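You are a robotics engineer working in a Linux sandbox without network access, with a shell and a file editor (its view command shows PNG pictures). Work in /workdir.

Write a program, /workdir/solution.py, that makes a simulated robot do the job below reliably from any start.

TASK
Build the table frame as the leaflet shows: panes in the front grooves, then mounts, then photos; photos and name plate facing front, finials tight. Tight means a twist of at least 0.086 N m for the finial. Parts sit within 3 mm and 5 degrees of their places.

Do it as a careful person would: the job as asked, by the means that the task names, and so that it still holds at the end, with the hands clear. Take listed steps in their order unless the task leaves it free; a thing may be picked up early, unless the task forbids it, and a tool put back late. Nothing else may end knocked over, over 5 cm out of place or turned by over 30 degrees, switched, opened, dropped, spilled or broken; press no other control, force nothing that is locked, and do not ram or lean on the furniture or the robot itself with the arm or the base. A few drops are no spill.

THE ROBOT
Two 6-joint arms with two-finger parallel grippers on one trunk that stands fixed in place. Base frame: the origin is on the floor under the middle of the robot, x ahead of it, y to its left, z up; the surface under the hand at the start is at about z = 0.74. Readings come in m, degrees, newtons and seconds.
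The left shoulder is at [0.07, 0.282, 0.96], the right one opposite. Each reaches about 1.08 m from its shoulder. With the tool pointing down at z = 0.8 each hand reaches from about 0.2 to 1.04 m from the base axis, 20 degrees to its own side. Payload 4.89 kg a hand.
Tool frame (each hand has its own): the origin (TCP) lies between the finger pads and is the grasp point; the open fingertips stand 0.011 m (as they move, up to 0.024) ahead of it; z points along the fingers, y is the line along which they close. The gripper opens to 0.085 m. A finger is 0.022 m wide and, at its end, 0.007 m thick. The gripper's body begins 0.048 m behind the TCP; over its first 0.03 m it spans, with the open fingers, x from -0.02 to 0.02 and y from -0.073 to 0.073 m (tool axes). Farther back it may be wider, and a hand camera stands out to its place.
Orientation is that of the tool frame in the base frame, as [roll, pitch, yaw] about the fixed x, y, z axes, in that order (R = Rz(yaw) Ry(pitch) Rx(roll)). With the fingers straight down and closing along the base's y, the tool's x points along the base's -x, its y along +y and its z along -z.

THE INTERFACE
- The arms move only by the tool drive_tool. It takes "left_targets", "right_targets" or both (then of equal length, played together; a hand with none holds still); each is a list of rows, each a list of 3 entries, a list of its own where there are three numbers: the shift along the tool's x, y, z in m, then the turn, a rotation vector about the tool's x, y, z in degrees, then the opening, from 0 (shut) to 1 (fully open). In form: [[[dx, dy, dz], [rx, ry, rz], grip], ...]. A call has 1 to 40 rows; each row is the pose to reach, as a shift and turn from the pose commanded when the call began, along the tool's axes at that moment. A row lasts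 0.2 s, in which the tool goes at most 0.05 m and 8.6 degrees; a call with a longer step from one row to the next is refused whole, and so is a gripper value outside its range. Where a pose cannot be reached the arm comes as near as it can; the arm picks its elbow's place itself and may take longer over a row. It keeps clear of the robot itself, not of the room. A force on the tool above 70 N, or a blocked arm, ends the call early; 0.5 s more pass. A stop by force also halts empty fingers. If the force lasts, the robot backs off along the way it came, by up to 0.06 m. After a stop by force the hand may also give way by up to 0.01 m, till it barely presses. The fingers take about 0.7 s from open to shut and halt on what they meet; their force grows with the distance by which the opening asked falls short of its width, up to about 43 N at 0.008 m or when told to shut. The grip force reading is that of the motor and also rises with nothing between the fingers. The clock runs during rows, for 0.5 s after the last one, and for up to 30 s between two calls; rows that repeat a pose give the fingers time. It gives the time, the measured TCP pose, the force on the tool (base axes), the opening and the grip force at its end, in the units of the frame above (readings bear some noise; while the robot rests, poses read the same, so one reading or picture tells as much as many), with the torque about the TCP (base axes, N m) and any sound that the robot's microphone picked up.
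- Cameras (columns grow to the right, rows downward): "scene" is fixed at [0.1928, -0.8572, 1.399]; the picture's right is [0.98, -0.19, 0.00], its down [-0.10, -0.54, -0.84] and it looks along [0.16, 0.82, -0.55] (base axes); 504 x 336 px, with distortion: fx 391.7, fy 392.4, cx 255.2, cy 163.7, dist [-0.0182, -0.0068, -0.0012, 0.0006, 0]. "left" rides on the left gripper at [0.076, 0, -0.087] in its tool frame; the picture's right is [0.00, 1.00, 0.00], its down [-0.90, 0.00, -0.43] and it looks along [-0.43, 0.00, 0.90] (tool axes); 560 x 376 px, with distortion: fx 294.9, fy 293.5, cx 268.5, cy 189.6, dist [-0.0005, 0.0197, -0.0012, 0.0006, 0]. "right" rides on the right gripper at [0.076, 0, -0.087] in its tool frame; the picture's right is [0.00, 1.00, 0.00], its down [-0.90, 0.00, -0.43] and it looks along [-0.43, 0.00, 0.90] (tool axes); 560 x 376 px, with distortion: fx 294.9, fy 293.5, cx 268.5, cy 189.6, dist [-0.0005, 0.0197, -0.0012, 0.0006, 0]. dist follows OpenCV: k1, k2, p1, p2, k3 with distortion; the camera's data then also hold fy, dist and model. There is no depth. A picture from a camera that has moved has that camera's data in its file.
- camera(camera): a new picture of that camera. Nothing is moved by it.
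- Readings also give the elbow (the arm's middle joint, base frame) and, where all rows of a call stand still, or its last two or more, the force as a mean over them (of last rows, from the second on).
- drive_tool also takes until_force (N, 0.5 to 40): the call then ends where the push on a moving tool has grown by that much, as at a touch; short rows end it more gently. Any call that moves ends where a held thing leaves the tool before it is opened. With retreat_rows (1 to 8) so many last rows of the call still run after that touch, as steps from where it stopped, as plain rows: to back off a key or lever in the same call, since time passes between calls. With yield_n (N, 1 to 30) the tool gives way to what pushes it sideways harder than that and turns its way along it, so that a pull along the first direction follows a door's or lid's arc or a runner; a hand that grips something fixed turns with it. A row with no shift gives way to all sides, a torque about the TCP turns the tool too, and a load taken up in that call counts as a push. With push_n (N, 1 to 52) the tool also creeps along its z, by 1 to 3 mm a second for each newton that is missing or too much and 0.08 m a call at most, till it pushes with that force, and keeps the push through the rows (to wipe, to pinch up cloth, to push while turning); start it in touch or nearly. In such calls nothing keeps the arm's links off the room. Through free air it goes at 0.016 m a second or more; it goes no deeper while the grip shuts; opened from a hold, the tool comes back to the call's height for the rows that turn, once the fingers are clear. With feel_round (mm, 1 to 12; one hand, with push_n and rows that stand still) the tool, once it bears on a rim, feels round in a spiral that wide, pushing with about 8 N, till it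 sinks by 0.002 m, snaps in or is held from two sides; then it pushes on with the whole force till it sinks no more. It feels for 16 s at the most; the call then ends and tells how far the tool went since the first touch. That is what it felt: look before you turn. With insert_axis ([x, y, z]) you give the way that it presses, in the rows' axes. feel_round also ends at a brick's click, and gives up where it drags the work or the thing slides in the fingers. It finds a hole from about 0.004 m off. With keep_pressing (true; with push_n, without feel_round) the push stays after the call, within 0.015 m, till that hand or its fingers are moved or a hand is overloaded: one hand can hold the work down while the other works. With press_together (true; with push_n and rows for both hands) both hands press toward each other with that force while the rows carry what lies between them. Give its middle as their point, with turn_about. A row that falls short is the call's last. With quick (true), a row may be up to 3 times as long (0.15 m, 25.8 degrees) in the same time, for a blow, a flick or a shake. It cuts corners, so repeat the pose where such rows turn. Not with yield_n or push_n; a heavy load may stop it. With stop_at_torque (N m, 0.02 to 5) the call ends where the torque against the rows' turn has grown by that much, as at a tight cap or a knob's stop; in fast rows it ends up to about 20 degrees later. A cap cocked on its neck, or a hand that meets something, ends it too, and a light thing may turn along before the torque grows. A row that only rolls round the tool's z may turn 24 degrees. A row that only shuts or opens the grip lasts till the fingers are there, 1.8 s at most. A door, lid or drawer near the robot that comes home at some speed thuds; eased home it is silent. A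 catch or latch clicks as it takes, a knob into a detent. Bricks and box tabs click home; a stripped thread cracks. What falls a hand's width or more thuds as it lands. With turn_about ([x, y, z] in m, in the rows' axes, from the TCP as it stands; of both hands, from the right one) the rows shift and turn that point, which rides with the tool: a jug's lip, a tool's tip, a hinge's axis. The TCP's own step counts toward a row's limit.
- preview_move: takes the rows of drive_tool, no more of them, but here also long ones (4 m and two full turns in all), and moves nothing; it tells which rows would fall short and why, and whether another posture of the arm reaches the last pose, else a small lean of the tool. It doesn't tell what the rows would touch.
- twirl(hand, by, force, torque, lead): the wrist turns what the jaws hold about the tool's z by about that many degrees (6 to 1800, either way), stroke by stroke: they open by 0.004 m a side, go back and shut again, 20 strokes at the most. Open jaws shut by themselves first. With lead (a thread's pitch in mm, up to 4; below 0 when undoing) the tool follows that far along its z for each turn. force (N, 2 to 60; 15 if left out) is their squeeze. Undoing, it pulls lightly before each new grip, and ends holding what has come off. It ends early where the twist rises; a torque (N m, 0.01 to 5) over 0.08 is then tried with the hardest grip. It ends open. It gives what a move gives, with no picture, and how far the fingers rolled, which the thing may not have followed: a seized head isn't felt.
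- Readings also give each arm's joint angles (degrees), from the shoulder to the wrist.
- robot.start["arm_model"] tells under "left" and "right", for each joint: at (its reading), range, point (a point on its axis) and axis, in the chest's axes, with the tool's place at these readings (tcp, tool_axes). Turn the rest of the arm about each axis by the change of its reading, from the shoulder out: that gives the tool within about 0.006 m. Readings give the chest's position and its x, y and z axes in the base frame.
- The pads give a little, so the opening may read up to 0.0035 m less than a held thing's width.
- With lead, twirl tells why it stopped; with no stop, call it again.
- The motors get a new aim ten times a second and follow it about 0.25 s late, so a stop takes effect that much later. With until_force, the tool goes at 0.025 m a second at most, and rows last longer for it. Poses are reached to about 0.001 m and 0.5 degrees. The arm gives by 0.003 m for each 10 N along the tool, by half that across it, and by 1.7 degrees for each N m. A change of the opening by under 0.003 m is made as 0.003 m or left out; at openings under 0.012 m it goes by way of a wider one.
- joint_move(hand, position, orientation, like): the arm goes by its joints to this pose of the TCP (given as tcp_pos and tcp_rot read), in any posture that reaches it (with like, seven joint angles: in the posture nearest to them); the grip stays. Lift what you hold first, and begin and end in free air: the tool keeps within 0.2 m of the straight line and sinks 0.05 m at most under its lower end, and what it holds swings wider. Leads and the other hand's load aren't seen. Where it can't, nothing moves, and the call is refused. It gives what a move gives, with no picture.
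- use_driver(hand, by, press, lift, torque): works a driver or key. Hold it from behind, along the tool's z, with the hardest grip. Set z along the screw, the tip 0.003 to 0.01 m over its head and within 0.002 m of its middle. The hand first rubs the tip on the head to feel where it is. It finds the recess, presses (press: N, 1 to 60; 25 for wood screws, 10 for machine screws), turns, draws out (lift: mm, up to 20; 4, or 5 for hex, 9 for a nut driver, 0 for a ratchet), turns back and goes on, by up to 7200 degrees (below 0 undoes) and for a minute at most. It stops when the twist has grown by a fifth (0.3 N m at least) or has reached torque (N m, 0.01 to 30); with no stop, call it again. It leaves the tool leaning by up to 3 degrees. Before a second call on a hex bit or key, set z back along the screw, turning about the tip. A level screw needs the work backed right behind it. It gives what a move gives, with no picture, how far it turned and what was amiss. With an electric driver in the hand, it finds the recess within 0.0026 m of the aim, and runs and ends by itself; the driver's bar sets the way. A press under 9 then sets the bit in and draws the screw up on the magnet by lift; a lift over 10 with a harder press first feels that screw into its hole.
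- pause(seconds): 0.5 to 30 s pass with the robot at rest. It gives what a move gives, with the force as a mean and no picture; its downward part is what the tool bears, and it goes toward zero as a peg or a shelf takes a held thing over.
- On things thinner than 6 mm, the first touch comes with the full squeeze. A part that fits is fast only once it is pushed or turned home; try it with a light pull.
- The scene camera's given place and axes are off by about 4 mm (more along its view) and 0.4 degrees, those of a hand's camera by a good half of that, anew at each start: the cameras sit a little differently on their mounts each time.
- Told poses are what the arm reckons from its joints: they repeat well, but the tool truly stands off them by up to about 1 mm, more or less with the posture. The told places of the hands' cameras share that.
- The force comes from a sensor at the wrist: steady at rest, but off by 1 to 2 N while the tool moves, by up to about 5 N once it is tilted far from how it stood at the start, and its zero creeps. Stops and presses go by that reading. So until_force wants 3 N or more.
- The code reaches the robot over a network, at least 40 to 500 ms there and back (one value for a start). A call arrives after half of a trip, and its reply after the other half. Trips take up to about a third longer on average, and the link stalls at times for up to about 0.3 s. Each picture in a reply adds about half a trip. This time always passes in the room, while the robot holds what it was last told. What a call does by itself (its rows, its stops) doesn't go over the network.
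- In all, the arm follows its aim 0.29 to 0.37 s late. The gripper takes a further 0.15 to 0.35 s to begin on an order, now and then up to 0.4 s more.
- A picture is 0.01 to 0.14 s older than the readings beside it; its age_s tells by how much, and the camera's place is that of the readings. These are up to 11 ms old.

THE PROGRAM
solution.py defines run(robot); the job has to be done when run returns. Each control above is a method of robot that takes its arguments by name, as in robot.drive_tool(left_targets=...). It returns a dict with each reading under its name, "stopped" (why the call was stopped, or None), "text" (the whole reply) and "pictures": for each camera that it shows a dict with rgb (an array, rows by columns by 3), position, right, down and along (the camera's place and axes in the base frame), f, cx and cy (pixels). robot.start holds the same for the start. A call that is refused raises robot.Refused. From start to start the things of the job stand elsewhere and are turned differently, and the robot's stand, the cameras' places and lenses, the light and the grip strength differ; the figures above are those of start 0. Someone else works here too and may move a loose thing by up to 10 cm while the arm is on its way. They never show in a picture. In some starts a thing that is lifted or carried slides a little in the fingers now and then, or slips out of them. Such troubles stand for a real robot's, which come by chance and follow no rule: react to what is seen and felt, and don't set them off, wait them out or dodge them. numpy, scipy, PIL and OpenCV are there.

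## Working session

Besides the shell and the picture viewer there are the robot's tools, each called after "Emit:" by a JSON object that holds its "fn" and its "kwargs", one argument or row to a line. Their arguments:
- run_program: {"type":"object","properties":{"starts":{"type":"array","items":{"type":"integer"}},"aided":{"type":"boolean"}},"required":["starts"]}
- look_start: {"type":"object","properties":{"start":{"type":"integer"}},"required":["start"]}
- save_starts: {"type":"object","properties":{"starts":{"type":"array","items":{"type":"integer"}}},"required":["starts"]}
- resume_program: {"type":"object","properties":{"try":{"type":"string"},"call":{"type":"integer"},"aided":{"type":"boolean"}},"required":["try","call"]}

Start 0 reads:
clock: 0.0
left_tcp_pos: [0.6432, 0.3265, 1.0162]
left_tcp_rot: [-180.0, 0.1, -180.0]
left_ft_force: [0.0, 0.0, 0.0]
left_ft_torque: [0.0, 0.0, 0.0]
left_gripper_width: 0.0851
left_grip_force: 0.1
left_joint angles: [-4.0, 13.6, 0.0, 93.4, 107.1, 90.0, -4.1]
left_elbow: [0.16, 0.4201, 1.3731]
right_tcp_pos: [0.6694, -0.1967, 1.0131]
right_tcp_rot: [179.9, -0.1, 179.9]
right_ft_force: [0.0, 0.0, 0.0]
right_ft_torque: [0.0, 0.0, 0.0]
right_gripper_width: 0.0851
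right_grip_force: 0.2
right_joint angles: [8.2, 21.5, 0.0, 83.3, 104.8, 89.9, 8.3]
right_elbow: [0.2131, -0.3911, 1.355]
chest position: [0.0001, 0.0, 0.9601]
chest axes: [[1.0, 0.0, 0.0], [0.0, 1.0, 0.0], [0.0, 0.0, 1.0]]
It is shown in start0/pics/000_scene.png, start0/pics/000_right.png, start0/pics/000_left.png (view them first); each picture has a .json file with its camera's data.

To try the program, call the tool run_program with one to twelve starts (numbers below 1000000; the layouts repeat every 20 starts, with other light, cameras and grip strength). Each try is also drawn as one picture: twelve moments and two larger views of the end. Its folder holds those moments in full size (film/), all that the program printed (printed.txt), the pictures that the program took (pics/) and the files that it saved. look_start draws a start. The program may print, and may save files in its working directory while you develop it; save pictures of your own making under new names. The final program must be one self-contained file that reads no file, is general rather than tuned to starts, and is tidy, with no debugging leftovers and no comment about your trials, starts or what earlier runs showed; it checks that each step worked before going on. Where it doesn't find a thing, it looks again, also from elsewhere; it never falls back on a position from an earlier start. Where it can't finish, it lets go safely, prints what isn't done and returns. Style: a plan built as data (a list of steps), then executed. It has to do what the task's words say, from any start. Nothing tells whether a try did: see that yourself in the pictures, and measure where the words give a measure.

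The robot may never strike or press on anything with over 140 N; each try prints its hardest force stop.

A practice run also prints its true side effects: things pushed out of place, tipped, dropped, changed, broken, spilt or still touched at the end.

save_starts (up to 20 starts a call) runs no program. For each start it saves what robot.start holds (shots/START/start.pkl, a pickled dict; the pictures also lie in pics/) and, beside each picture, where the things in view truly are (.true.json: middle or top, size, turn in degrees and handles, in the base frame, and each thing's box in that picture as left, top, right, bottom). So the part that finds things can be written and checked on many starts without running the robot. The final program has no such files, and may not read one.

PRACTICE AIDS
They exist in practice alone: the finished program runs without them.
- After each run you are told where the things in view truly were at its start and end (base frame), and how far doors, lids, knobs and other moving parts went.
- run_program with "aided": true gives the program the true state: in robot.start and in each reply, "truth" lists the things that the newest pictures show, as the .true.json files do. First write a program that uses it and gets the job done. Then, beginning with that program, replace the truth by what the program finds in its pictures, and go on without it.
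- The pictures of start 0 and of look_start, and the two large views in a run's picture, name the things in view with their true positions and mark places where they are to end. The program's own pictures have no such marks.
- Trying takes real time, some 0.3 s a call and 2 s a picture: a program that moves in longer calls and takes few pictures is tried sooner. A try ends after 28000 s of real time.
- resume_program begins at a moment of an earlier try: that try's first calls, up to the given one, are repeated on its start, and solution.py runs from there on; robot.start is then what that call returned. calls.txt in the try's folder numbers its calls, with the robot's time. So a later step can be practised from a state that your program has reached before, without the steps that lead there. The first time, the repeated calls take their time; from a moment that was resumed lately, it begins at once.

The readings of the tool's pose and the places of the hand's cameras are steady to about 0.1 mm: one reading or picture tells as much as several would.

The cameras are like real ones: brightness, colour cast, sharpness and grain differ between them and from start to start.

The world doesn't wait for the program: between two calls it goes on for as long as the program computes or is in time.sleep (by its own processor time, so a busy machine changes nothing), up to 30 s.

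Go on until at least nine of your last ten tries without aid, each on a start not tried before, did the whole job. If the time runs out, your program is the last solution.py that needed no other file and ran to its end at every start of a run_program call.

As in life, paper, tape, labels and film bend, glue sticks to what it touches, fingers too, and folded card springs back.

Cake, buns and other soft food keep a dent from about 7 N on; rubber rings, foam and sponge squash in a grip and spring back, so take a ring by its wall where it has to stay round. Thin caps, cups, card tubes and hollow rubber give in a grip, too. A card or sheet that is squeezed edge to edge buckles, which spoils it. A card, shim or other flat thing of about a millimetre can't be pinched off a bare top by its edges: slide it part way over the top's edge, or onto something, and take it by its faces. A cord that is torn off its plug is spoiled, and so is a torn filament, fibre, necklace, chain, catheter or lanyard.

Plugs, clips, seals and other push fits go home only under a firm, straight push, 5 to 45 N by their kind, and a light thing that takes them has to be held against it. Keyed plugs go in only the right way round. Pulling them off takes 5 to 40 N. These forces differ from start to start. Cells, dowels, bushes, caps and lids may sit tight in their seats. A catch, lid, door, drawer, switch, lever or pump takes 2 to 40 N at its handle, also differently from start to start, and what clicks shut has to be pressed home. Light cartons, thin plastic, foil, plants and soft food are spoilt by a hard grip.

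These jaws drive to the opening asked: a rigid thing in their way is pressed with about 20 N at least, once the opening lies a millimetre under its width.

```bash
cd /workdir; ls -laR . | head -50; cat start0/pics/*.json; nproc; free -g; python3 -c "import cv2, scipy, numpy; print(cv2.__version__, scipy.__version__, numpy.__version__)"; pip list 2>/dev/null
```

```text
.:
total 16
drwxr-xr-x  4 agent agent 4096 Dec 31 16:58 .
drwxr-xr-x 22 root  root  4096 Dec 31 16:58 ..
drwxr-xr-x  2 agent agent 4096 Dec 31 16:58 pics
drwxr-xr-x  3 agent agent 4096 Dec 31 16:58 start0

./pics:
total 8
drwxr-xr-x 2 agent agent 4096 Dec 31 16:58 .
drwxr-xr-x 4 agent agent 4096 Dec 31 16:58 ..

./start0:
total 12
drwxr-xr-x 3 agent agent 4096 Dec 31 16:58 .
drwxr-xr-x 4 agent agent 4096 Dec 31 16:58 ..
drwxr-xr-x 2 agent agent 4096 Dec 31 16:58 pics

./start0/pics:
total 840
drwxr-xr-x 2 agent agent   4096 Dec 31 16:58 .
drwxr-xr-x 3 agent agent   4096 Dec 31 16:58 ..
-rw-r--r-- 1 agent agent    273 Jan  1  1970 000_left.json
-rw-r--r-- 1 agent agent 251693 Jan  1  1970 000_left.png
-rw-r--r-- 1 agent agent    275 Jan  1  1970 000_right.json
-rw-r--r-- 1 agent agent 298325 Jan  1  1970 000_right.png
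-rw-r--r-- 1 agent agent    277 Jan  1  1970 000_scene.json
-rw-r--r-- 1 agent agent 284916 Jan  1  1970 000_scene.png
{"position": [0.5677, 0.326, 1.1018], "right": [0.0019, 1.0, -0.0009], "down": [0.902, -0.0015, 0.4318], "along": [0.4318, -0.0016, -0.902], "f": 294.9, "cx": 268.5, "cy": 189.6, "fy": 293.5, "dist": [-0.0005, 0.0197, -0.0012, 0.0006, 0], "model": "radial", "age_s": 0.016}{"position": [0.5936, -0.1961, 1.0995], "right": [0.0033, 1.0, 0.0005], "down": [0.9029, -0.0032, 0.4299], "along": [0.4299, -0.0009, -0.9029], "f": 294.9, "cx": 268.5, "cy": 189.6, "fy": 293.5, "dist": [-0.0005, 0.0197, -0.0012, 0.0006, 0], "model": "radial", "age_s": 0.03}{"position": [0.1928, -0.8572, 1.399], "right": [0.982, -0.1889, 0.0], "down": [-0.1032, -0.5362, -0.8377], "along": [0.1583, 0.8226, -0.5461], "f": 391.7, "cx": 255.2, "cy": 163.7, "fy": 392.4, "dist": [-0.0182, -0.0068, -0.0012, 0.0006, 0], "model": "radial", "age_s": 0.045}2
               total        used        free      shared  buff/cache   available
Mem:               3           0           3           0           0           3
Swap:              0           0           0
4.12.0 1.16.1 2.3.5
```

View /workdir/start0/pics/000_scene.png

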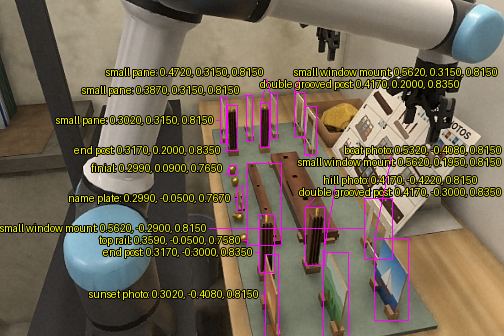

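View /workdir/start0/pics/000_right.png

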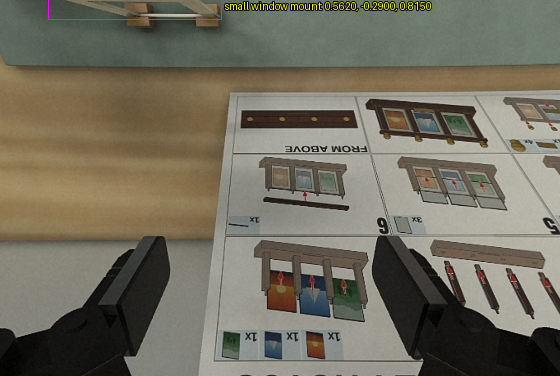

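View /workdir/start0/pics/000_left.png

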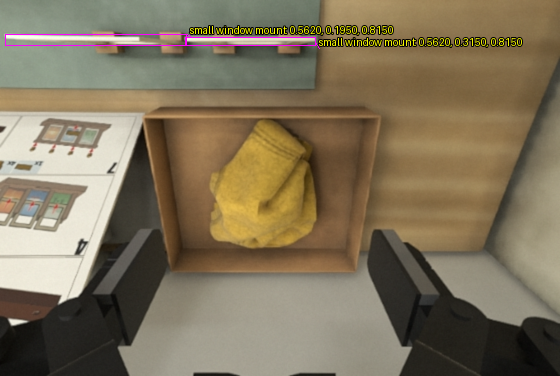

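Emit:
{"fn": "save_starts", "kwargs": {
  "starts": [0,1,2,3,4,5,6,7,8,9,10,11,12,13,14,15,16,17,18,19]
}}

```text
shots/0: start.pkl, pics/000_scene.true.json, pics/000_right.true.json, pics/000_left.true.json
shots/1: start.pkl, pics/000_scene.true.json, pics/000_right.true.json, pics/000_left.true.json
shots/2: start.pkl, pics/000_scene.true.json, pics/000_right.true.json, pics/000_left.true.json
shots/3: start.pkl, pics/000_scene.true.json, pics/000_right.true.json, pics/000_left.true.json
shots/4: start.pkl, pics/000_scene.true.json, pics/000_right.true.json, pics/000_left.true.json
shots/5: start.pkl, pics/000_scene.true.json, pics/000_right.true.json, pics/000_left.true.json
shots/6: start.pkl, pics/000_scene.true.json, pics/000_right.true.json, pics/000_left.true.json
shots/7: start.pkl, pics/000_scene.true.json, pics/000_right.true.json, pics/000_left.true.json
shots/8: start.pkl, pics/000_scene.true.json, pics/000_right.true.json, pics/000_left.true.json
shots/9: start.pkl, pics/000_scene.true.json, pics/000_right.true.json, pics/000_left.true.json
shots/10: start.pkl, pics/000_scene.true.json, pics/000_right.true.json, pics/000_left.true.json
shots/11: start.pkl, pics/000_scene.true.json, pics/000_right.true.json, pics/000_left.true.json
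shots/12: start.pkl, pics/000_scene.true.json, pics/000_right.true.json, pics/000_left.true.json
shots/13: start.pkl, pics/000_scene.true.json, pics/000_right.true.json, pics/000_left.true.json
shots/14: start.pkl, pics/000_scene.true.json, pics/000_right.true.json, pics/000_left.true.json
shots/15: start.pkl, pics/000_scene.true.json, pics/000_right.true.json, pics/000_left.true.json
shots/16: start.pkl, pics/000_scene.true.json, pics/000_right.true.json, pics/000_left.true.json
shots/17: start.pkl, pics/000_scene.true.json, pics/000_right.true.json, pics/000_left.true.json
shots/18: start.pkl, pics/000_scene.true.json, pics/000_right.true.json, pics/000_left.true.json
shots/19: start.pkl, pics/000_scene.true.json, pics/000_right.true.json, pics/000_left.true.json
```

```bash
cd /workdir; ls shots/0 shots/0/pics; cat shots/0/pics/000_scene.true.json; echo; python3 -c "
import pickle
d=pickle.load(open('shots/0/start.pkl','rb'))
for k,v in d.items():
    if k=='pictures':
        for c,p in v.items(): print(c,{a:(b if a!='rgb' else b.shape) for a,b in p.items()})
    else: print(k,':',v)
"
```

```text
shots/0:
pics
start.pkl

shots/0/pics:
000_left.json
000_left.png
000_left.true.json
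000_right.json
000_right.png
000_right.true.json
000_scene.json
000_scene.png
000_scene.true.json
{"time_s": 0.0, "things": [{"name": "end post", "centre": [0.317, 0.2, 0.835], "size": [0.02, 0.023, 0.166], "yaw": -90.0, "tilt": 0, "foot_top_z": [0.752, 0.918], "box": [227, 105, 237, 150]}, {"name": "double grooved post", "centre": [0.417, 0.2, 0.835], "size": [0.02, 0.023, 0.166], "yaw": -90.0, "tilt": 0, "foot_top_z": [0.752, 0.918], "box": [260, 103, 269, 147]}, {"name": "double grooved post", "centre": [0.417, -0.3, 0.835], "size": [0.02, 0.023, 0.166], "yaw": -90.0, "tilt": 0, "foot_top_z": [0.752, 0.918], "box": [305, 207, 324, 265]}, {"name": "end post", "centre": [0.317, -0.3, 0.835], "size": [0.02, 0.023, 0.166], "yaw": -90.0, "tilt": 0, "foot_top_z": [0.752, 0.918], "box": [259, 214, 274, 272]}, {"name": "small pane", "centre": [0.302, 0.315, 0.815], "size": [0.089, 0.002, 0.127], "yaw": -90.0, "tilt": 0, "foot_top_z": [0.752, 0.879], "box": [220, 97, 226, 143]}, {"name": "small window mount", "centre": [0.562, 0.315, 0.815], "size": [0.089, 0.003, 0.127], "yaw": -90.0, "tilt": 0, "foot_top_z": [0.752, 0.879], "box": [294, 92, 304, 136]}, {"name": "hill photo", "centre": [0.417, -0.422, 0.815], "size": [0.089, 0.003, 0.127], "yaw": -90.0, "tilt": 0, "foot_top_z": [0.752, 0.879], "box": [323, 252, 348, 337]}, {"name": "small pane", "centre": [0.387, 0.315, 0.815], "size": [0.089, 0.002, 0.127], "yaw": -90.0, "tilt": 0, "foot_top_z": [0.752, 0.879], "box": [246, 95, 252, 141]}, {"name": "small window mount", "centre": [0.562, 0.195, 0.815], "size": [0.089, 0.003, 0.127], "yaw": -90.0, "tilt": 0, "foot_top_z": [0.752, 0.879], "box": [304, 106, 316, 154]}, {"name": "boat photo", "centre": [0.532, -0.408, 0.815], "size": [0.089, 0.003, 0.127], "yaw": -90.0, "tilt":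 0, "foot_top_z": [0.752, 0.879], "box": [374, 238, 408, 320]}, {"name": "small pane", "centre": [0.472, 0.315, 0.815], "size": [0.089, 0.002, 0.127], "yaw": -90.0, "tilt": 0, "foot_top_z": [0.752, 0.879], "box": [270, 93, 277, 138]}, {"name": "small window mount", "centre": [0.562, -0.29, 0.815], "size": [0.089, 0.003, 0.127], "yaw": -90.0, "tilt": 0, "foot_top_z": [0.752, 0.879], "box": [364, 198, 392, 259]}, {"name": "sunset photo", "centre": [0.302, -0.408, 0.815], "size": [0.089, 0.003, 0.127], "yaw": -90.0, "tilt": 0, "foot_top_z": [0.752, 0.879], "box": [265, 254, 278, 339]}, {"name": "top rail", "centre": [0.359, -0.05, 0.758], "size": [0.336, 0.026, 0.012], "yaw": -90.0, "tilt": 0, "foot_top_z": [0.752, 0.764], "box": [247, 163, 281, 245]}, {"name": "name plate", "centre": [0.299, -0.05, 0.767], "size": [0.07, 0.002, 0.03], "yaw": -90.0, "tilt": 0, "foot_top_z": [0.752, 0.782], "box": [237, 186, 242, 211]}, {"name": "finial", "centre": [0.299, 0.09, 0.765], "size": [0.021, 0.021, 0.026], "yaw": -90.0, "tilt": 0, "foot_top_z": [0.752, 0.778], "box": [229, 165, 236, 175]}]}
stopped : None
text : clock: 0.0
left_tcp_pos: [0.6432, 0.3265, 1.0162]
left_tcp_rot: [-180.0, 0.1, -180.0]
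left_ft_force: [0.0, 0.0, 0.0]
left_ft_torque: [0.0, 0.0, 0.0]
left_gripper_width: 0.0851
left_grip_force: 0.1
left_joint angles: [-4.0, 13.6, 0.0, 93.4, 107.1, 90.0, -4.1]
left_elbow: [0.16, 0.4201, 1.3731]
right_tcp_pos: [0.6694, -0.1967, 1.0131]
right_tcp_rot: [179.9, -0.1, 179.9]
right_ft_force: [0.0, 0.0, 0.0]
right_ft_torque: [0.0, 0.0, 0.0]
right_gripper_width: 0.0851
right_grip_force: 0.2
right_joint angles: [8.2, 21.5, 0.0, 83.3, 104.8, 89.9, 8.3]
right_elbow: [0.2131, -0.3911, 1.355]
chest position: [0.0001, 0.0, 0.9601]
chest axes: [[1.0, 0.0, 0.0], [0.0, 1.0, 0.0], [0.0, 0.0, 1.0]]
clock : 0.0
left_tcp_pos : [0.6432, 0.3265, 1.0162]
left_tcp_rot : [-180.0, 0.1, -180.0]
left_ft_force : [0.0, 0.0, 0.0]
left_ft_torque : [0.0, 0.0, 0.0]
left_gripper_width : 0.0851
left_grip_force : 0.1
left_joint angles : [-4.0, 13.6, 0.0, 93.4, 107.1, 90.0, -4.1]
left_elbow : [0.16, 0.4201, 1.3731]
right_tcp_pos : [0.6694, -0.1967, 1.0131]
right_tcp_rot : [179.9, -0.1, 179.9]
right_ft_force : [0.0, 0.0, 0.0]
right_ft_torque : [0.0, 0.0, 0.0]
right_gripper_width : 0.0851
right_grip_force : 0.2
right_joint angles : [8.2, 21.5, 0.0, 83.3, 104.8, 89.9, 8.3]
right_elbow : [0.2131, -0.3911, 1.355]
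chest position : [0.0001, 0.0, 0.9601]
chest axes : [[1.0, 0.0, 0.0], [0.0, 1.0, 0.0], [0.0, 0.0, 1.0]]
scene {'position': array([ 0.1928, -0.8572,  1.399 ]), 'right': array([ 0.982 , -0.1889,  0.    ]), 'down': array([-0.1032, -0.5362, -0.8377]), 'along': array([ 0.1583,  0.8226, -0.5461]), 'f': 391.7, 'cx': 255.2, 'cy': 163.7, 'fy': 392.4, 'dist': array([-0.0182, -0.0068, -0.0012,  0.0006,  0.    ]), 'model': 'radial', 'age_s': 0.045, 'rgb': (336, 504, 3)}
right {'position': array([ 0.5936, -0.1961,  1.0995]), 'right': array([3.3e-03, 1.0e+00, 5.0e-04]), 'down': array([ 0.9029, -0.0032,  0.4299]), 'along': array([ 4.299e-01, -9.000e-04, -9.029e-01]), 'f': 294.9, 'cx': 268.5, 'cy': 189.6, 'fy': 293.5, 'dist': array([-0.0005,  0.0197, -0.0012,  0.0006,  0.    ]), 'model': 'radial', 'age_s': 0.03, 'rgb': (376, 560, 3)}
left {'position': array([0.5677, 0.326 , 1.1018]), 'right': array([ 1.9e-03,  1.0e+00, -9.0e-04]), 'down': array([ 0.902 , -0.0015,  0.4318]), 'along': array([ 0.4318, -0.0016, -0.902 ]), 'f': 294.9, 'cx': 268.5, 'cy': 189.6, 'fy': 293.5, 'dist': array([-0.0005,  0.0197, -0.0012,  0.0006,  0.    ]), 'model': 'radial', 'age_s': 0.016, 'rgb': (376, 560, 3)}
arm_model : {'left': {'at': [-4.03, 13.62, 0.0, 93.44, 107.14, 89.95, -4.06], 'range': [[-170.0, 170.0], [-95.0, 112.0], [0.0, 0.0], [2.0, 164.0], [-66.0, 273.0], [-170.0, 170.0], [-175.0, 175.0]], 'point': [[0.06, 0.42, 0.0], [0.0697, 0.2823, 0.0], [0.0697, 0.2823, 0.0], [0.1603, 0.4201, 0.413], [0.5341, 0.4464, 0.298], [0.5431, 0.3197, 0.298], [0.643, 0.3267, 0.1981]], 'axis': [[0.0, 0.0, -1.0], [-0.0703, 0.9975, 0.0], [0.0, 0.0, 0.0], [-0.0703, 0.9975, 0.0], [0.0703, -0.9975, 0.0], [0.9975, 0.0703, 0.0013], [-0.0013, 0.0008, 1.0]], 'slides': [False, False, False, False, False, False, False], 'tcp': [0.6431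, 0.3266, 0.0561], 'tool_axes': [[-1.0, 0.0004, -0.0013], [0.0004, 1.0, -0.0008], [0.0013, -0.0008, -1.0]]}, 'right': {'at': [8.19, 21.54, 0.0, 83.26, 104.76, 89.94, 8.32], 'range': [[-170.0, 170.0], [-95.0, 112.0], [0.0, 0.0], [2.0, 164.0], [-66.0, 273.0], [-170.0, 170.0], [-175.0, 175.0]], 'point': [[0.06, -0.42, 0.0], [0.0404, -0.2834, 0.0], [0.0404, -0.2834, 0.0], [0.2135, -0.3909, 0.3953], [0.5886, -0.3369, 0.2952], [0.5705, -0.2112, 0.2952], [0.6694, -0.1968, 0.1951]], 'axis': [[0.0, 0.0, 1.0], [-0.1424, 0.9898, 0.0], [0.0, 0.0, 0.0], [-0.1424, 0.9898, 0.0], [0.1424, -0.9898, 0.0], [-0.9898, -0.1424, 0.0008], [-0.0009, 0.001, -1.0]], 'slides': [False, False, False, False, False, False, False], 'tcp': [0.6693, -0.1967, 0.0531], 'tool_axes': [[-1.0, 0.0023, 0.0009], [0.0023, 1.0, 0.001], [-0.0009, 0.001, -1.0]]}}
```

```bash
cd /workdir; mkdir -p v; python3 -c "
import pickle,cv2,numpy as np
for g in range(5):
    ims=[]
    for s in range(4*g,4*g+4):
        d=pickle.load(open(f'shots/{s}/start.pkl','rb'))
        im=cv2.resize(d['pictures']['scene']['rgb'][:,:,::-1],None,fx=2,fy=2,interpolation=cv2.INTER_CUBIC)
        cv2.putText(im,str(s),(10,30),0,1,(0,255,255),2)
        ims.append(im)
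    cv2.imwrite(f'v/scene{g}.png',np.vstack([np.hstack(ims[:2]),np.hstack(ims[2:])]))
"
```

```text
(no output)
```

View /workdir/v/scene0.png

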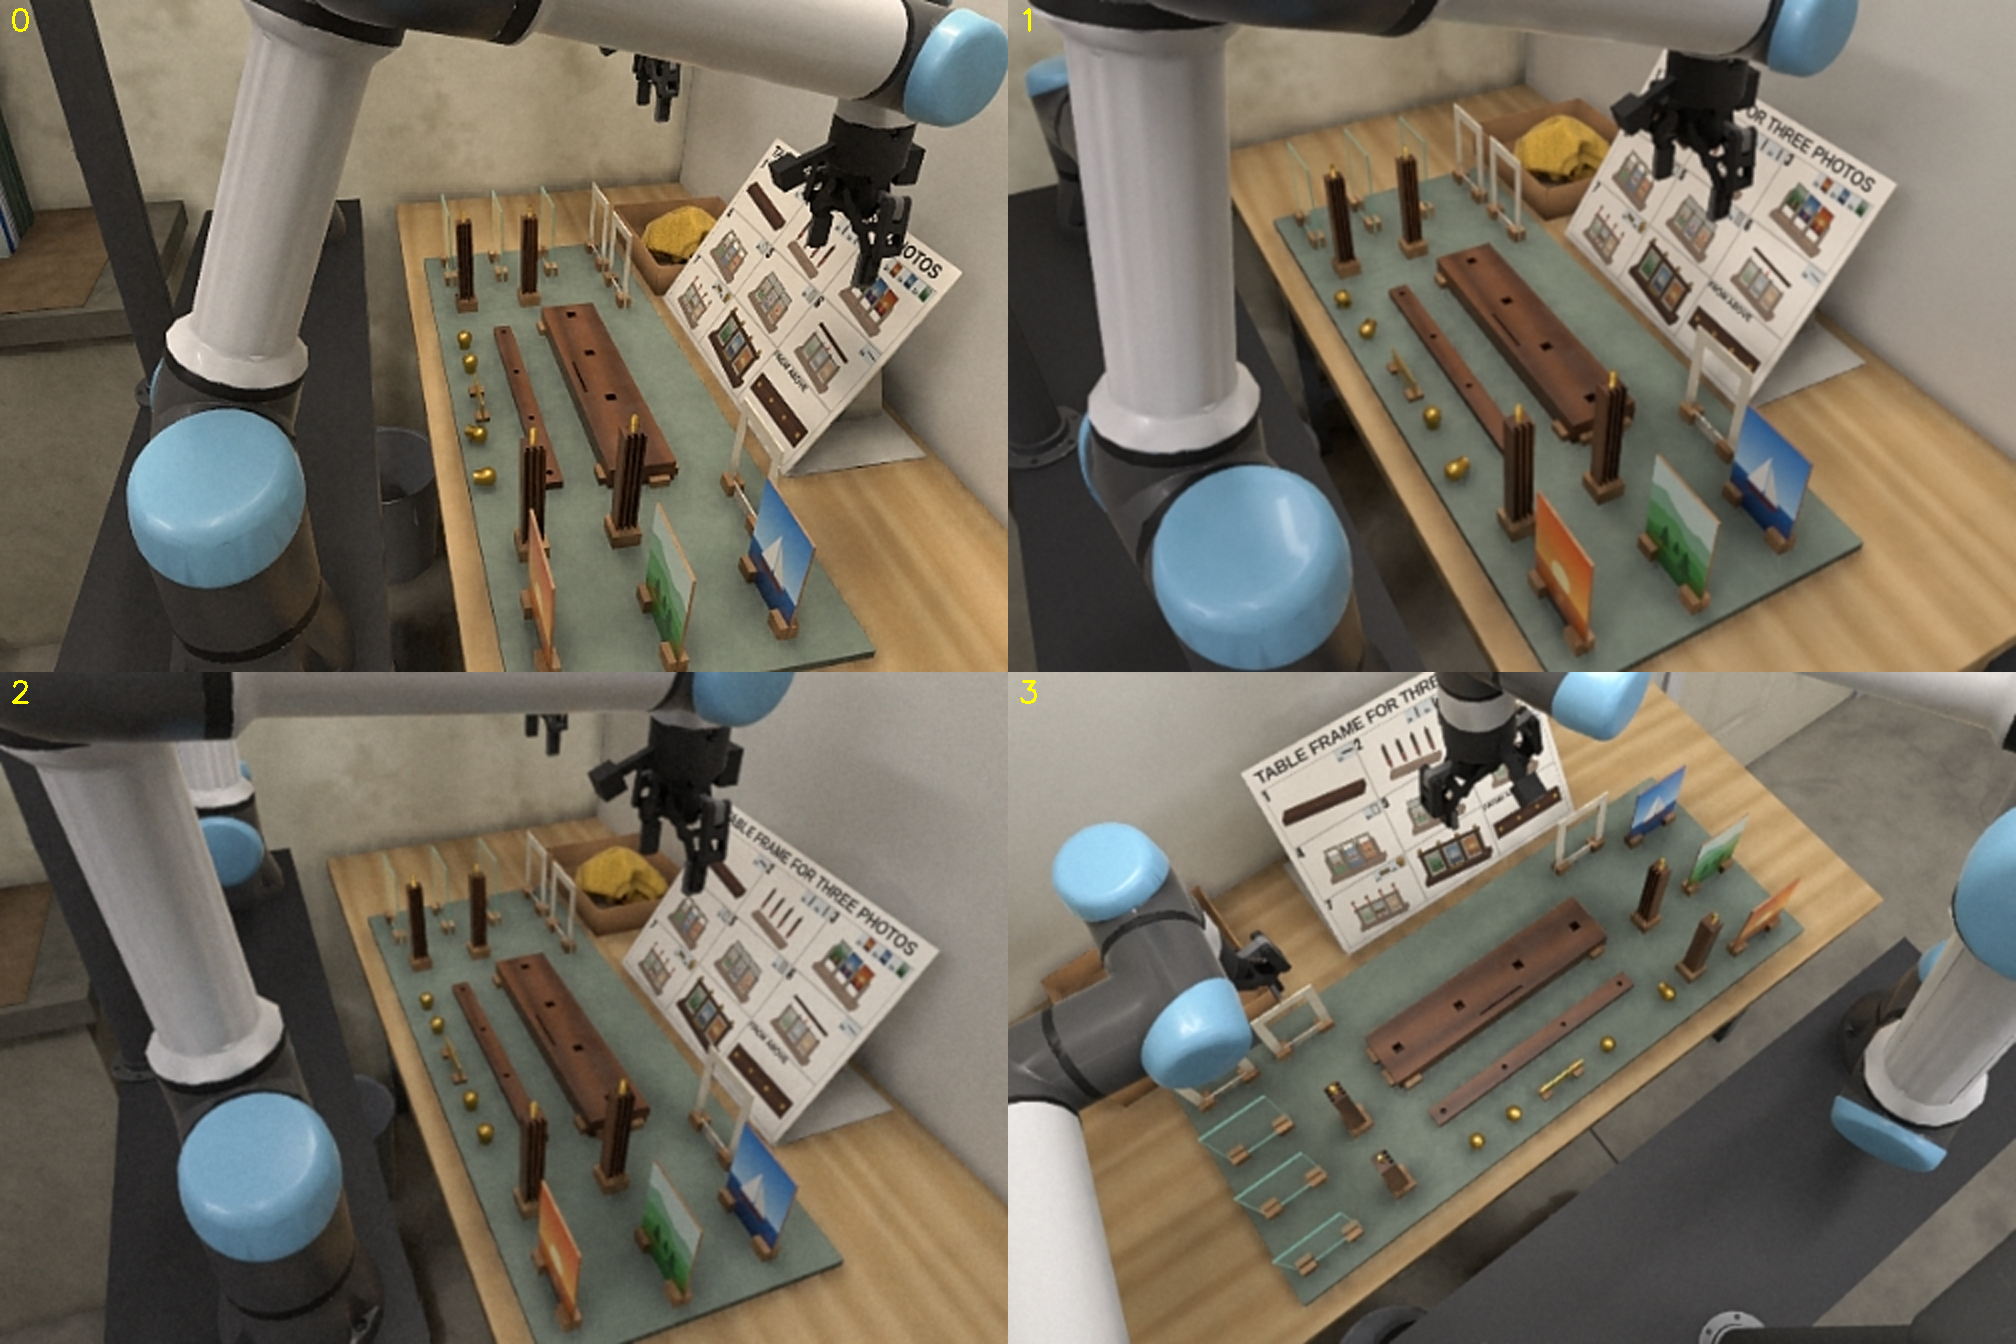

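```bash
cd /workdir; python3 -c "
import json,pickle
for s in range(20):
    T={}
    for c in ['scene','left','right']:
        for t in json.load(open(f'shots/{s}/pics/000_{c}.true.json'))['things']:
            T[(t['name'],tuple(t['centre']))]=t
    d=pickle.load(open(f'shots/{s}/start.pkl','rb'))
    print('== start',s,d['left_tcp_pos'],d['right_tcp_pos'],d['chest position'],d['pictures']['scene']['position'])
    for k in sorted(T): 
        t=T[k]
        if s<5 or t['name'] in ('top rail','finial','name plate') or 'photo' in t['name']: print('  ',t['name'],t['centre'],t['size'],t['yaw'],t['tilt'],t['foot_top_z'],{a:b for a,b in t.items() if a not in ('name','centre','size','yaw','tilt','foot_top_z','box')} or '')
"
```

```text
== start 0 [0.6432, 0.3265, 1.0162] [0.6694, -0.1967, 1.0131] [0.0001, 0.0, 0.9601] [ 0.1928 -0.8572  1.399 ]
   boat photo [0.532, -0.408, 0.815] [0.089, 0.003, 0.127] -90.0 0 [0.752, 0.879] 
   double grooved post [0.417, -0.3, 0.835] [0.02, 0.023, 0.166] -90.0 0 [0.752, 0.918] 
   double grooved post [0.417, 0.2, 0.835] [0.02, 0.023, 0.166] -90.0 0 [0.752, 0.918] 
   end post [0.317, -0.3, 0.835] [0.02, 0.023, 0.166] -90.0 0 [0.752, 0.918] 
   end post [0.317, 0.2, 0.835] [0.02, 0.023, 0.166] -90.0 0 [0.752, 0.918] 
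   finial [0.299, 0.09, 0.765] [0.021, 0.021, 0.026] -90.0 0 [0.752, 0.778] 
   hill photo [0.417, -0.422, 0.815] [0.089, 0.003, 0.127] -90.0 0 [0.752, 0.879] 
   name plate [0.299, -0.05, 0.767] [0.07, 0.002, 0.03] -90.0 0 [0.752, 0.782] 
   small pane [0.302, 0.315, 0.815] [0.089, 0.002, 0.127] -90.0 0 [0.752, 0.879] 
   small pane [0.387, 0.315, 0.815] [0.089, 0.002, 0.127] -90.0 0 [0.752, 0.879] 
   small pane [0.472, 0.315, 0.815] [0.089, 0.002, 0.127] -90.0 0 [0.752, 0.879] 
   small window mount [0.562, -0.29, 0.815] [0.089, 0.003, 0.127] -90.0 0 [0.752, 0.879] 
   small window mount [0.562, 0.195, 0.815] [0.089, 0.003, 0.127] -90.0 0 [0.752, 0.879] 
   small window mount [0.562, 0.315, 0.815] [0.089, 0.003, 0.127] -90.0 0 [0.752, 0.879] 
   sunset photo [0.302, -0.408, 0.815] [0.089, 0.003, 0.127] -90.0 0 [0.752, 0.879] 
   top rail [0.359, -0.05, 0.758] [0.336, 0.026, 0.012] -90.0 0 [0.752, 0.764] 
== start 1 [0.675, 0.4273, 1.0841] [0.5723, -0.1899, 1.0119] [-0.0, 0.0001, 0.9601] [ 0.0392 -0.8101  1.4816]
   boat photo [0.532, -0.408, 0.815] [0.089, 0.003, 0.127] -90.0 0 [0.752, 0.879] 
   double grooved post [0.417, -0.3, 0.835] [0.02, 0.023, 0.166] -90.0 0 [0.752, 0.918] 
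   double grooved post [0.417, 0.2, 0.835] [0.02, 0.023, 0.166] -90.0 0 [0.752, 0.918] 
   end post [0.317, -0.3, 0.835] [0.02, 0.023, 0.166] -90.0 0 [0.752, 0.918] 
   end post [0.317, 0.2, 0.835] [0.02, 0.023, 0.166] -90.0 0 [0.752, 0.918] 
   finial [0.287, 0.128, 0.762] [0.021, 0.021, 0.026] 1.0 90 [0.749, 0.775] 
   hill photo [0.417, -0.422, 0.815] [0.089, 0.003, 0.127] -90.0 0 [0.752, 0.879] 
   name plate [0.299, -0.05, 0.767] [0.07, 0.002, 0.03] -90.0 0 [0.752, 0.782] 
   small pane [0.302, 0.315, 0.815] [0.089, 0.002, 0.127] -90.0 0 [0.752, 0.879] 
   small pane [0.387, 0.315, 0.815] [0.089, 0.002, 0.127] -90.0 0 [0.752, 0.879] 
   small pane [0.472, 0.315, 0.815] [0.089, 0.002, 0.127] -90.0 0 [0.752, 0.879] 
   small window mount [0.562, -0.29, 0.815] [0.089, 0.003, 0.127] -90.0 0 [0.752, 0.879] 
   small window mount [0.562, 0.195, 0.815] [0.089, 0.003, 0.127] -90.0 0 [0.752, 0.879] 
   small window mount [0.562, 0.315, 0.815] [0.089, 0.003, 0.127] -90.0 0 [0.752, 0.879] 
   sunset photo [0.302, -0.408, 0.815] [0.089, 0.003, 0.127] -90.0 0 [0.752, 0.879] 
   top rail [0.359, -0.05, 0.758] [0.336, 0.026, 0.012] -90.0 0 [0.752, 0.764] 
== start 2 [0.5685, 0.2704, 1.0547] [0.5086, -0.2355, 1.0952] [-0.0002, -0.0003, 0.9601] [ 0.1133 -0.8356  1.4636]
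   boat photo [0.532, -0.458, 0.815] [0.089, 0.003, 0.127] -90.0 0 [0.752, 0.879] 
   double grooved post [0.417, -0.35, 0.835] [0.02, 0.023, 0.166] -90.0 0 [0.752, 0.918] 
   double grooved post [0.417, 0.15, 0.835] [0.02, 0.023, 0.166] -90.0 0 [0.752, 0.918] 
   end post [0.317, -0.35, 0.835] [0.02, 0.023, 0.166] -90.0 0 [0.752, 0.918] 
   end post [0.317, 0.15, 0.835] [0.02, 0.023, 0.166] -90.0 0 [0.752, 0.918] 
   finial [0.299, 0.04, 0.765] [0.021, 0.021, 0.026] -90.0 0 [0.752, 0.778] 
   hill photo [0.417, -0.472, 0.815] [0.089, 0.003, 0.127] -90.0 0 [0.752, 0.879] 
   name plate [0.299, -0.1, 0.767] [0.07, 0.002, 0.03] -90.0 0 [0.752, 0.782] 
   small pane [0.302, 0.265, 0.815] [0.089, 0.002, 0.127] -90.0 0 [0.752, 0.879] 
   small pane [0.387, 0.265, 0.815] [0.089, 0.002, 0.127] -90.0 0 [0.752, 0.879] 
   small pane [0.472, 0.265, 0.815] [0.089, 0.002, 0.127] -90.0 0 [0.752, 0.879] 
   small window mount [0.562, -0.34, 0.815] [0.089, 0.003, 0.127] -90.0 0 [0.752, 0.879] 
   small window mount [0.562, 0.145, 0.815] [0.089, 0.003, 0.127] -90.0 0 [0.752, 0.879] 
   small window mount [0.562, 0.265, 0.815] [0.089, 0.003, 0.127] -90.0 0 [0.752, 0.879] 
   sunset photo [0.302, -0.458, 0.815] [0.089, 0.003, 0.127] -90.0 0 [0.752, 0.879] 
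   top rail [0.359, -0.1, 0.758] [0.336, 0.026, 0.012] -90.0 0 [0.752, 0.764] 
== start 3 [0.5085, 0.2357, 1.0207] [0.5478, -0.1188, 1.0546] [-0.0001, -0.0, 0.9599] [0.0812 0.1859 1.8012]
   boat photo [0.532, -0.408, 0.815] [0.089, 0.003, 0.127] -90.0 0 [0.752, 0.879] 
   double grooved post [0.417, -0.3, 0.835] [0.02, 0.023, 0.166] -90.0 0 [0.752, 0.918] 
   double grooved post [0.417, 0.2, 0.835] [0.02, 0.023, 0.166] -90.0 0 [0.752, 0.918] 
   end post [0.317, -0.3, 0.835] [0.02, 0.023, 0.166] -90.0 0 [0.752, 0.918] 
   end post [0.317, 0.2, 0.835] [0.02, 0.023, 0.166] -90.0 0 [0.752, 0.918] 
   finial [0.299, 0.09, 0.765] [0.021, 0.021, 0.026] -90.0 0 [0.752, 0.778] 
   hill photo [0.417, -0.422, 0.815] [0.089, 0.003, 0.127] -90.0 0 [0.752, 0.879] 
   name plate [0.299, -0.05, 0.767] [0.07, 0.002, 0.03] -90.0 0 [0.752, 0.782] 
   small pane [0.302, 0.315, 0.815] [0.089, 0.002, 0.127] -90.0 0 [0.752, 0.879] 
   small pane [0.387, 0.315, 0.815] [0.089, 0.002, 0.127] -90.0 0 [0.752, 0.879] 
   small pane [0.472, 0.315, 0.815] [0.089, 0.002, 0.127] -90.0 0 [0.752, 0.879] 
   small window mount [0.562, -0.29, 0.815] [0.089, 0.003, 0.127] -90.0 0 [0.752, 0.879] 
   small window mount [0.562, 0.195, 0.815] [0.089, 0.003, 0.127] -90.0 0 [0.752, 0.879] 
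   small window mount [0.562, 0.315, 0.815] [0.089, 0.003, 0.127] -90.0 0 [0.752, 0.879] 
   sunset photo [0.302, -0.408, 0.815] [0.089, 0.003, 0.127] -90.0 0 [0.752, 0.879] 
   top rail [0.359, -0.05, 0.758] [0.336, 0.026, 0.012] -90.0 0 [0.752, 0.764] 
== start 4 [0.6629, 0.3759, 1.0637] [0.6465, -0.2107, 1.0554] [-0.0, -0.0003, 0.9598] [0.0698 0.0454 1.8749]
   boat photo [0.532, -0.408, 0.815] [0.089, 0.003, 0.127] -90.0 0 [0.752, 0.879] 
   double grooved post [0.417, -0.3, 0.835] [0.02, 0.023, 0.166] -90.0 0 [0.752, 0.918] 
   double grooved post [0.417, 0.2, 0.835] [0.02, 0.023, 0.166] -90.0 0 [0.752, 0.918] 
   end post [0.317, -0.3, 0.835] [0.02, 0.023, 0.166] -90.0 0 [0.752, 0.918] 
   end post [0.317, 0.2, 0.835] [0.02, 0.023, 0.166] -90.0 0 [0.752, 0.918] 
   finial [0.304, 0.153, 0.762] [0.021, 0.021, 0.026] 112.0 90 [0.749, 0.775] 
   hill photo [0.417, -0.422, 0.815] [0.089, 0.003, 0.127] -90.0 0 [0.752, 0.879] 
   name plate [0.299, -0.05, 0.767] [0.07, 0.002, 0.03] -90.0 0 [0.752, 0.782] 
   small pane [0.302, 0.315, 0.815] [0.089, 0.002, 0.127] -90.0 0 [0.752, 0.879] 
   small pane [0.387, 0.315, 0.815] [0.089, 0.002, 0.127] -90.0 0 [0.752, 0.879] 
   small pane [0.472, 0.315, 0.815] [0.089, 0.002, 0.127] -90.0 0 [0.752, 0.879] 
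   small window mount [0.562, -0.29, 0.815] [0.089, 0.003, 0.127] -90.0 0 [0.752, 0.879] 
   small window mount [0.562, 0.195, 0.815] [0.089, 0.003, 0.127] -90.0 0 [0.752, 0.879] 
   small window mount [0.562, 0.315, 0.815] [0.089, 0.003, 0.127] -90.0 0 [0.752, 0.879] 
   sunset photo [0.302, -0.408, 0.815] [0.089, 0.003, 0.127] -90.0 0 [0.752, 0.879] 
   top rail [0.385, -0.013, 0.758] [0.336, 0.026, 0.012] 94.0 0 [0.752, 0.764] 
== start 5 [0.6645, 0.3066, 1.0683] [0.6496, -0.1572, 1.0376] [0.0001, 0.0, 0.9601] [-0.0345 -0.7711  1.3996]
   boat photo [0.532, -0.408, 0.815] [0.089, 0.003, 0.127] -90.0 0 [0.752, 0.879] 
   finial [0.299, 0.03, 0.765] [0.021, 0.021, 0.026] -90.0 0 [0.752, 0.778] 
   finial [0.314, 0.117, 0.762] [0.021, 0.021, 0.026] 114.0 90 [0.749, 0.775] 
   hill photo [0.417, -0.422, 0.815] [0.089, 0.003, 0.127] -90.0 0 [0.752, 0.879] 
   name plate [0.299, -0.05, 0.767] [0.07, 0.002, 0.03] -90.0 0 [0.752, 0.782] 
   sunset photo [0.302, -0.408, 0.815] [0.089, 0.003, 0.127] -90.0 0 [0.752, 0.879] 
   top rail [0.363, -0.022, 0.758] [0.336, 0.026, 0.012] -92.0 0 [0.752, 0.764] 
== start 6 [0.6983, 0.3303, 1.0264] [0.5485, -0.1157, 1.0599] [-0.0001, -0.0001, 0.96] [ 0.118  -0.1334  1.8574]
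   boat photo [0.532, -0.408, 0.815] [0.089, 0.003, 0.127] -90.0 0 [0.752, 0.879] 
   finial [0.299, 0.09, 0.765] [0.021, 0.021, 0.026] -90.0 0 [0.752, 0.778] 
   hill photo [0.417, -0.422, 0.815] [0.089, 0.003, 0.127] -90.0 0 [0.752, 0.879] 
   name plate [0.299, -0.05, 0.767] [0.07, 0.002, 0.03] -90.0 0 [0.752, 0.782] 
   sunset photo [0.302, -0.408, 0.815] [0.089, 0.003, 0.127] -90.0 0 [0.752, 0.879] 
   top rail [0.359, -0.05, 0.758] [0.336, 0.026, 0.012] -90.0 0 [0.752, 0.764] 
== start 7 [0.6506, 0.3412, 1.0828] [0.5294, -0.1847, 1.0519] [-0.0, 0.0001, 0.9599] [-0.0623 -0.7684  1.4366]
   boat photo [0.532, -0.408, 0.815] [0.089, 0.003, 0.127] -90.0 0 [0.752, 0.879] 
   finial [0.304, 0.139, 0.762] [0.021, 0.021, 0.026] -144.0 90 [0.749, 0.775] 
   hill photo [0.417, -0.422, 0.815] [0.089, 0.003, 0.127] -90.0 0 [0.752, 0.879] 
   name plate [0.299, -0.05, 0.767] [0.07, 0.002, 0.03] -90.0 0 [0.752, 0.782] 
   sunset photo [0.302, -0.408, 0.815] [0.089, 0.003, 0.127] -90.0 0 [0.752, 0.879] 
   top rail [0.367, -0.09, 0.758] [0.336, 0.026, 0.012] 93.0 0 [0.752, 0.764] 
== start 8 [0.5357, 0.3406, 1.0414] [0.5434, -0.1376, 1.0777] [0.0002, -0.0001, 0.96] [ 0.0791 -0.8198  1.3927]
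   boat photo [0.532, -0.408, 0.815] [0.089, 0.003, 0.127] -90.0 0 [0.752, 0.879] 
   finial [0.299, 0.09, 0.765] [0.021, 0.021, 0.026] -90.0 0 [0.752, 0.778] 
   hill photo [0.417, -0.422, 0.815] [0.089, 0.003, 0.127] -90.0 0 [0.752, 0.879] 
   name plate [0.299, -0.05, 0.767] [0.07, 0.002, 0.03] -90.0 0 [0.752, 0.782] 
   sunset photo [0.302, -0.408, 0.815] [0.089, 0.003, 0.127] -90.0 0 [0.752, 0.879] 
   top rail [0.342, 0.001, 0.758] [0.336, 0.026, 0.012] -92.0 0 [0.752, 0.764] 
== start 9 [0.4984, 0.2566, 1.0518] [0.6365, -0.1771, 1.0643] [0.0001, -0.0, 0.96] [ 0.0259 -0.7443  1.4798]
   boat photo [0.532, -0.408, 0.815] [0.089, 0.003, 0.127] -90.0 0 [0.752, 0.879] 
   finial [0.286, 0.136, 0.762] [0.021, 0.021, 0.026] -13.0 90 [0.749, 0.775] 
   hill photo [0.417, -0.422, 0.815] [0.089, 0.003, 0.127] -90.0 0 [0.752, 0.879] 
   name plate [0.299, -0.05, 0.767] [0.07, 0.002, 0.03] -90.0 0 [0.752, 0.782] 
   sunset photo [0.302, -0.408, 0.815] [0.089, 0.003, 0.127] -90.0 0 [0.752, 0.879] 
   top rail [0.359, -0.05, 0.758] [0.336, 0.026, 0.012] -90.0 0 [0.752, 0.764] 
== start 10 [0.6139, 0.3051, 1.0175] [0.5454, -0.1253, 1.0505] [-0.0001, -0.0001, 0.9599] [ 0.0768 -0.7525  1.4831]
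   boat photo [0.532, -0.408, 0.815] [0.089, 0.003, 0.127] -90.0 0 [0.752, 0.879] 
   finial [0.311, 0.14, 0.762] [0.021, 0.021, 0.026] 92.0 90 [0.749, 0.775] 
   hill photo [0.417, -0.422, 0.815] [0.089, 0.003, 0.127] -90.0 0 [0.752, 0.879] 
   name plate [0.299, -0.05, 0.767] [0.07, 0.002, 0.03] -90.0 0 [0.752, 0.782] 
   sunset photo [0.302, -0.408, 0.815] [0.089, 0.003, 0.127] -90.0 0 [0.752, 0.879] 
   top rail [0.359, -0.05, 0.758] [0.336, 0.026, 0.012] -90.0 0 [0.752, 0.764] 
== start 11 [0.5311, 0.4858, 1.0254] [0.5576, -0.0609, 1.0227] [0.0001, 0.0001, 0.9599] [ 0.1967 -0.7489  1.457 ]
   boat photo [0.532, -0.358, 0.815] [0.089, 0.003, 0.127] -90.0 0 [0.752, 0.879] 
   finial [0.288, 0.207, 0.762] [0.021, 0.021, 0.026] -151.0 90 [0.749, 0.775] 
   hill photo [0.417, -0.372, 0.815] [0.089, 0.003, 0.127] -90.0 0 [0.752, 0.879] 
   name plate [0.299, 0.0, 0.767] [0.07, 0.002, 0.03] -90.0 0 [0.752, 0.782] 
   sunset photo [0.302, -0.358, 0.815] [0.089, 0.003, 0.127] -90.0 0 [0.752, 0.879] 
   top rail [0.378, -0.042, 0.758] [0.336, 0.026, 0.012] -87.0 0 [0.752, 0.764] 
== start 12 [0.5032, 0.3351, 1.0874] [0.6441, -0.1085, 1.0219] [0.0, 0.0001, 0.9597] [ 0.1556 -0.845   1.3945]
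   boat photo [0.532, -0.408, 0.815] [0.089, 0.003, 0.127] -90.0 0 [0.752, 0.879] 
   finial [0.299, 0.09, 0.765] [0.021, 0.021, 0.026] -90.0 0 [0.752, 0.778] 
   hill photo [0.417, -0.422, 0.815] [0.089, 0.003, 0.127] -90.0 0 [0.752, 0.879] 
   name plate [0.299, -0.05, 0.767] [0.07, 0.002, 0.03] -90.0 0 [0.752, 0.782] 
   sunset photo [0.302, -0.408, 0.815] [0.089, 0.003, 0.127] -90.0 0 [0.752, 0.879] 
   top rail [0.359, -0.05, 0.758] [0.336, 0.026, 0.012] -90.0 0 [0.752, 0.764] 
== start 13 [0.5517, 0.3402, 1.082] [0.5261, -0.1926, 1.098] [0.0003, 0.0, 0.9599] [ 0.1663 -0.8198  1.4385]
   boat photo [0.532, -0.408, 0.815] [0.089, 0.003, 0.127] -90.0 0 [0.752, 0.879] 
   finial [0.299, 0.09, 0.765] [0.021, 0.021, 0.026] -90.0 0 [0.752, 0.778] 
   hill photo [0.417, -0.422, 0.815] [0.089, 0.003, 0.127] -90.0 0 [0.752, 0.879] 
   name plate [0.299, -0.05, 0.767] [0.07, 0.002, 0.03] -90.0 0 [0.752, 0.782] 
   sunset photo [0.302, -0.408, 0.815] [0.089, 0.003, 0.127] -90.0 0 [0.752, 0.879] 
   top rail [0.359, -0.05, 0.758] [0.336, 0.026, 0.012] -90.0 0 [0.752, 0.764] 
== start 14 [0.647, 0.4264, 1.0561] [0.5499, -0.1095, 1.0178] [-0.0, 0.0, 0.9601] [-0.0418  0.0331  1.8546]
   boat photo [0.532, -0.408, 0.815] [0.089, 0.003, 0.127] -90.0 0 [0.752, 0.879] 
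   finial [0.299, 0.09, 0.765] [0.021, 0.021, 0.026] -90.0 0 [0.752, 0.778] 
   hill photo [0.417, -0.422, 0.815] [0.089, 0.003, 0.127] -90.0 0 [0.752, 0.879] 
   name plate [0.299, -0.05, 0.767] [0.07, 0.002, 0.03] -90.0 0 [0.752, 0.782] 
   sunset photo [0.302, -0.408, 0.815] [0.089, 0.003, 0.127] -90.0 0 [0.752, 0.879] 
   top rail [0.359, -0.05, 0.758] [0.336, 0.026, 0.012] -90.0 0 [0.752, 0.764] 
== start 15 [0.5894, 0.2524, 1.0175] [0.6491, -0.3378, 1.055] [0.0001, -0.0, 0.9601] [0.1255 0.047  1.8334]
   boat photo [0.532, -0.458, 0.815] [0.089, 0.003, 0.127] -90.0 0 [0.752, 0.879] 
   finial [0.297, 0.09, 0.762] [0.021, 0.021, 0.026] 98.0 90 [0.749, 0.775] 
   hill photo [0.417, -0.472, 0.815] [0.089, 0.003, 0.127] -90.0 0 [0.752, 0.879] 
   name plate [0.299, -0.1, 0.767] [0.07, 0.002, 0.03] -90.0 0 [0.752, 0.782] 
   sunset photo [0.302, -0.458, 0.815] [0.089, 0.003, 0.127] -90.0 0 [0.752, 0.879] 
   top rail [0.359, -0.1, 0.758] [0.336, 0.026, 0.012] -90.0 0 [0.752, 0.764] 
== start 16 [0.5522, 0.3837, 1.0035] [0.58, -0.1354, 1.0254] [0.0001, 0.0001, 0.96] [ 0.1742 -0.7456  1.5204]
   boat photo [0.532, -0.408, 0.815] [0.089, 0.003, 0.127] -90.0 0 [0.752, 0.879] 
   finial [0.288, 0.134, 0.762] [0.021, 0.021, 0.026] 137.0 90 [0.749, 0.775] 
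   hill photo [0.417, -0.422, 0.815] [0.089, 0.003, 0.127] -90.0 0 [0.752, 0.879] 
   name plate [0.299, -0.05, 0.767] [0.07, 0.002, 0.03] -90.0 0 [0.752, 0.782] 
   sunset photo [0.302, -0.408, 0.815] [0.089, 0.003, 0.127] -90.0 0 [0.752, 0.879] 
   top rail [0.381, -0.082, 0.758] [0.336, 0.026, 0.012] 85.0 0 [0.752, 0.764] 
== start 17 [0.5647, 0.3993, 1.0018] [0.5805, -0.1597, 1.0795] [-0.0, -0.0, 0.9598] [ 0.0215 -0.7971  1.3806]
   boat photo [0.532, -0.408, 0.815] [0.089, 0.003, 0.127] -90.0 0 [0.752, 0.879] 
   finial [0.299, 0.09, 0.765] [0.021, 0.021, 0.026] -90.0 0 [0.752, 0.778] 
   hill photo [0.417, -0.422, 0.815] [0.089, 0.003, 0.127] -90.0 0 [0.752, 0.879] 
   name plate [0.299, -0.05, 0.767] [0.07, 0.002, 0.03] -90.0 0 [0.752, 0.782] 
   sunset photo [0.302, -0.408, 0.815] [0.089, 0.003, 0.127] -90.0 0 [0.752, 0.879] 
   top rail [0.359, -0.05, 0.758] [0.336, 0.026, 0.012] -90.0 0 [0.752, 0.764] 
== start 18 [0.5806, 0.304, 1.0619] [0.5287, -0.1861, 1.1002] [0.0001, 0.0, 0.9601] [-5.0000e-04 -9.0000e-04  1.8014e+00]
   boat photo [0.532, -0.408, 0.815] [0.089, 0.003, 0.127] -90.0 0 [0.752, 0.879] 
   finial [0.288, 0.075, 0.762] [0.021, 0.021, 0.026] -121.0 90 [0.749, 0.775] 
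   hill photo [0.417, -0.422, 0.815] [0.089, 0.003, 0.127] -90.0 0 [0.752, 0.879] 
   name plate [0.299, -0.05, 0.767] [0.07, 0.002, 0.03] -90.0 0 [0.752, 0.782] 
   sunset photo [0.302, -0.408, 0.815] [0.089, 0.003, 0.127] -90.0 0 [0.752, 0.879] 
   top rail [0.389, -0.044, 0.758] [0.336, 0.026, 0.012] 89.0 0 [0.752, 0.764] 
== start 19 [0.6391, 0.3757, 1.0837] [0.6907, -0.2681, 1.0282] [-0.0001, 0.0001, 0.96] [ 0.1904 -0.8503  1.4452]
   boat photo [0.532, -0.408, 0.815] [0.089, 0.003, 0.127] -90.0 0 [0.752, 0.879] 
   finial [0.294, 0.163, 0.762] [0.021, 0.021, 0.026] -175.0 90 [0.749, 0.775] 
   hill photo [0.417, -0.422, 0.815] [0.089, 0.003, 0.127] -90.0 0 [0.752, 0.879] 
   name plate [0.299, -0.05, 0.767] [0.07, 0.002, 0.03] -90.0 0 [0.752, 0.782] 
   sunset photo [0.302, -0.408, 0.815] [0.089, 0.003, 0.127] -90.0 0 [0.752, 0.879] 
   top rail [0.361, -0.009, 0.758] [0.336, 0.026, 0.012] -86.0 0 [0.752, 0.764] 
```

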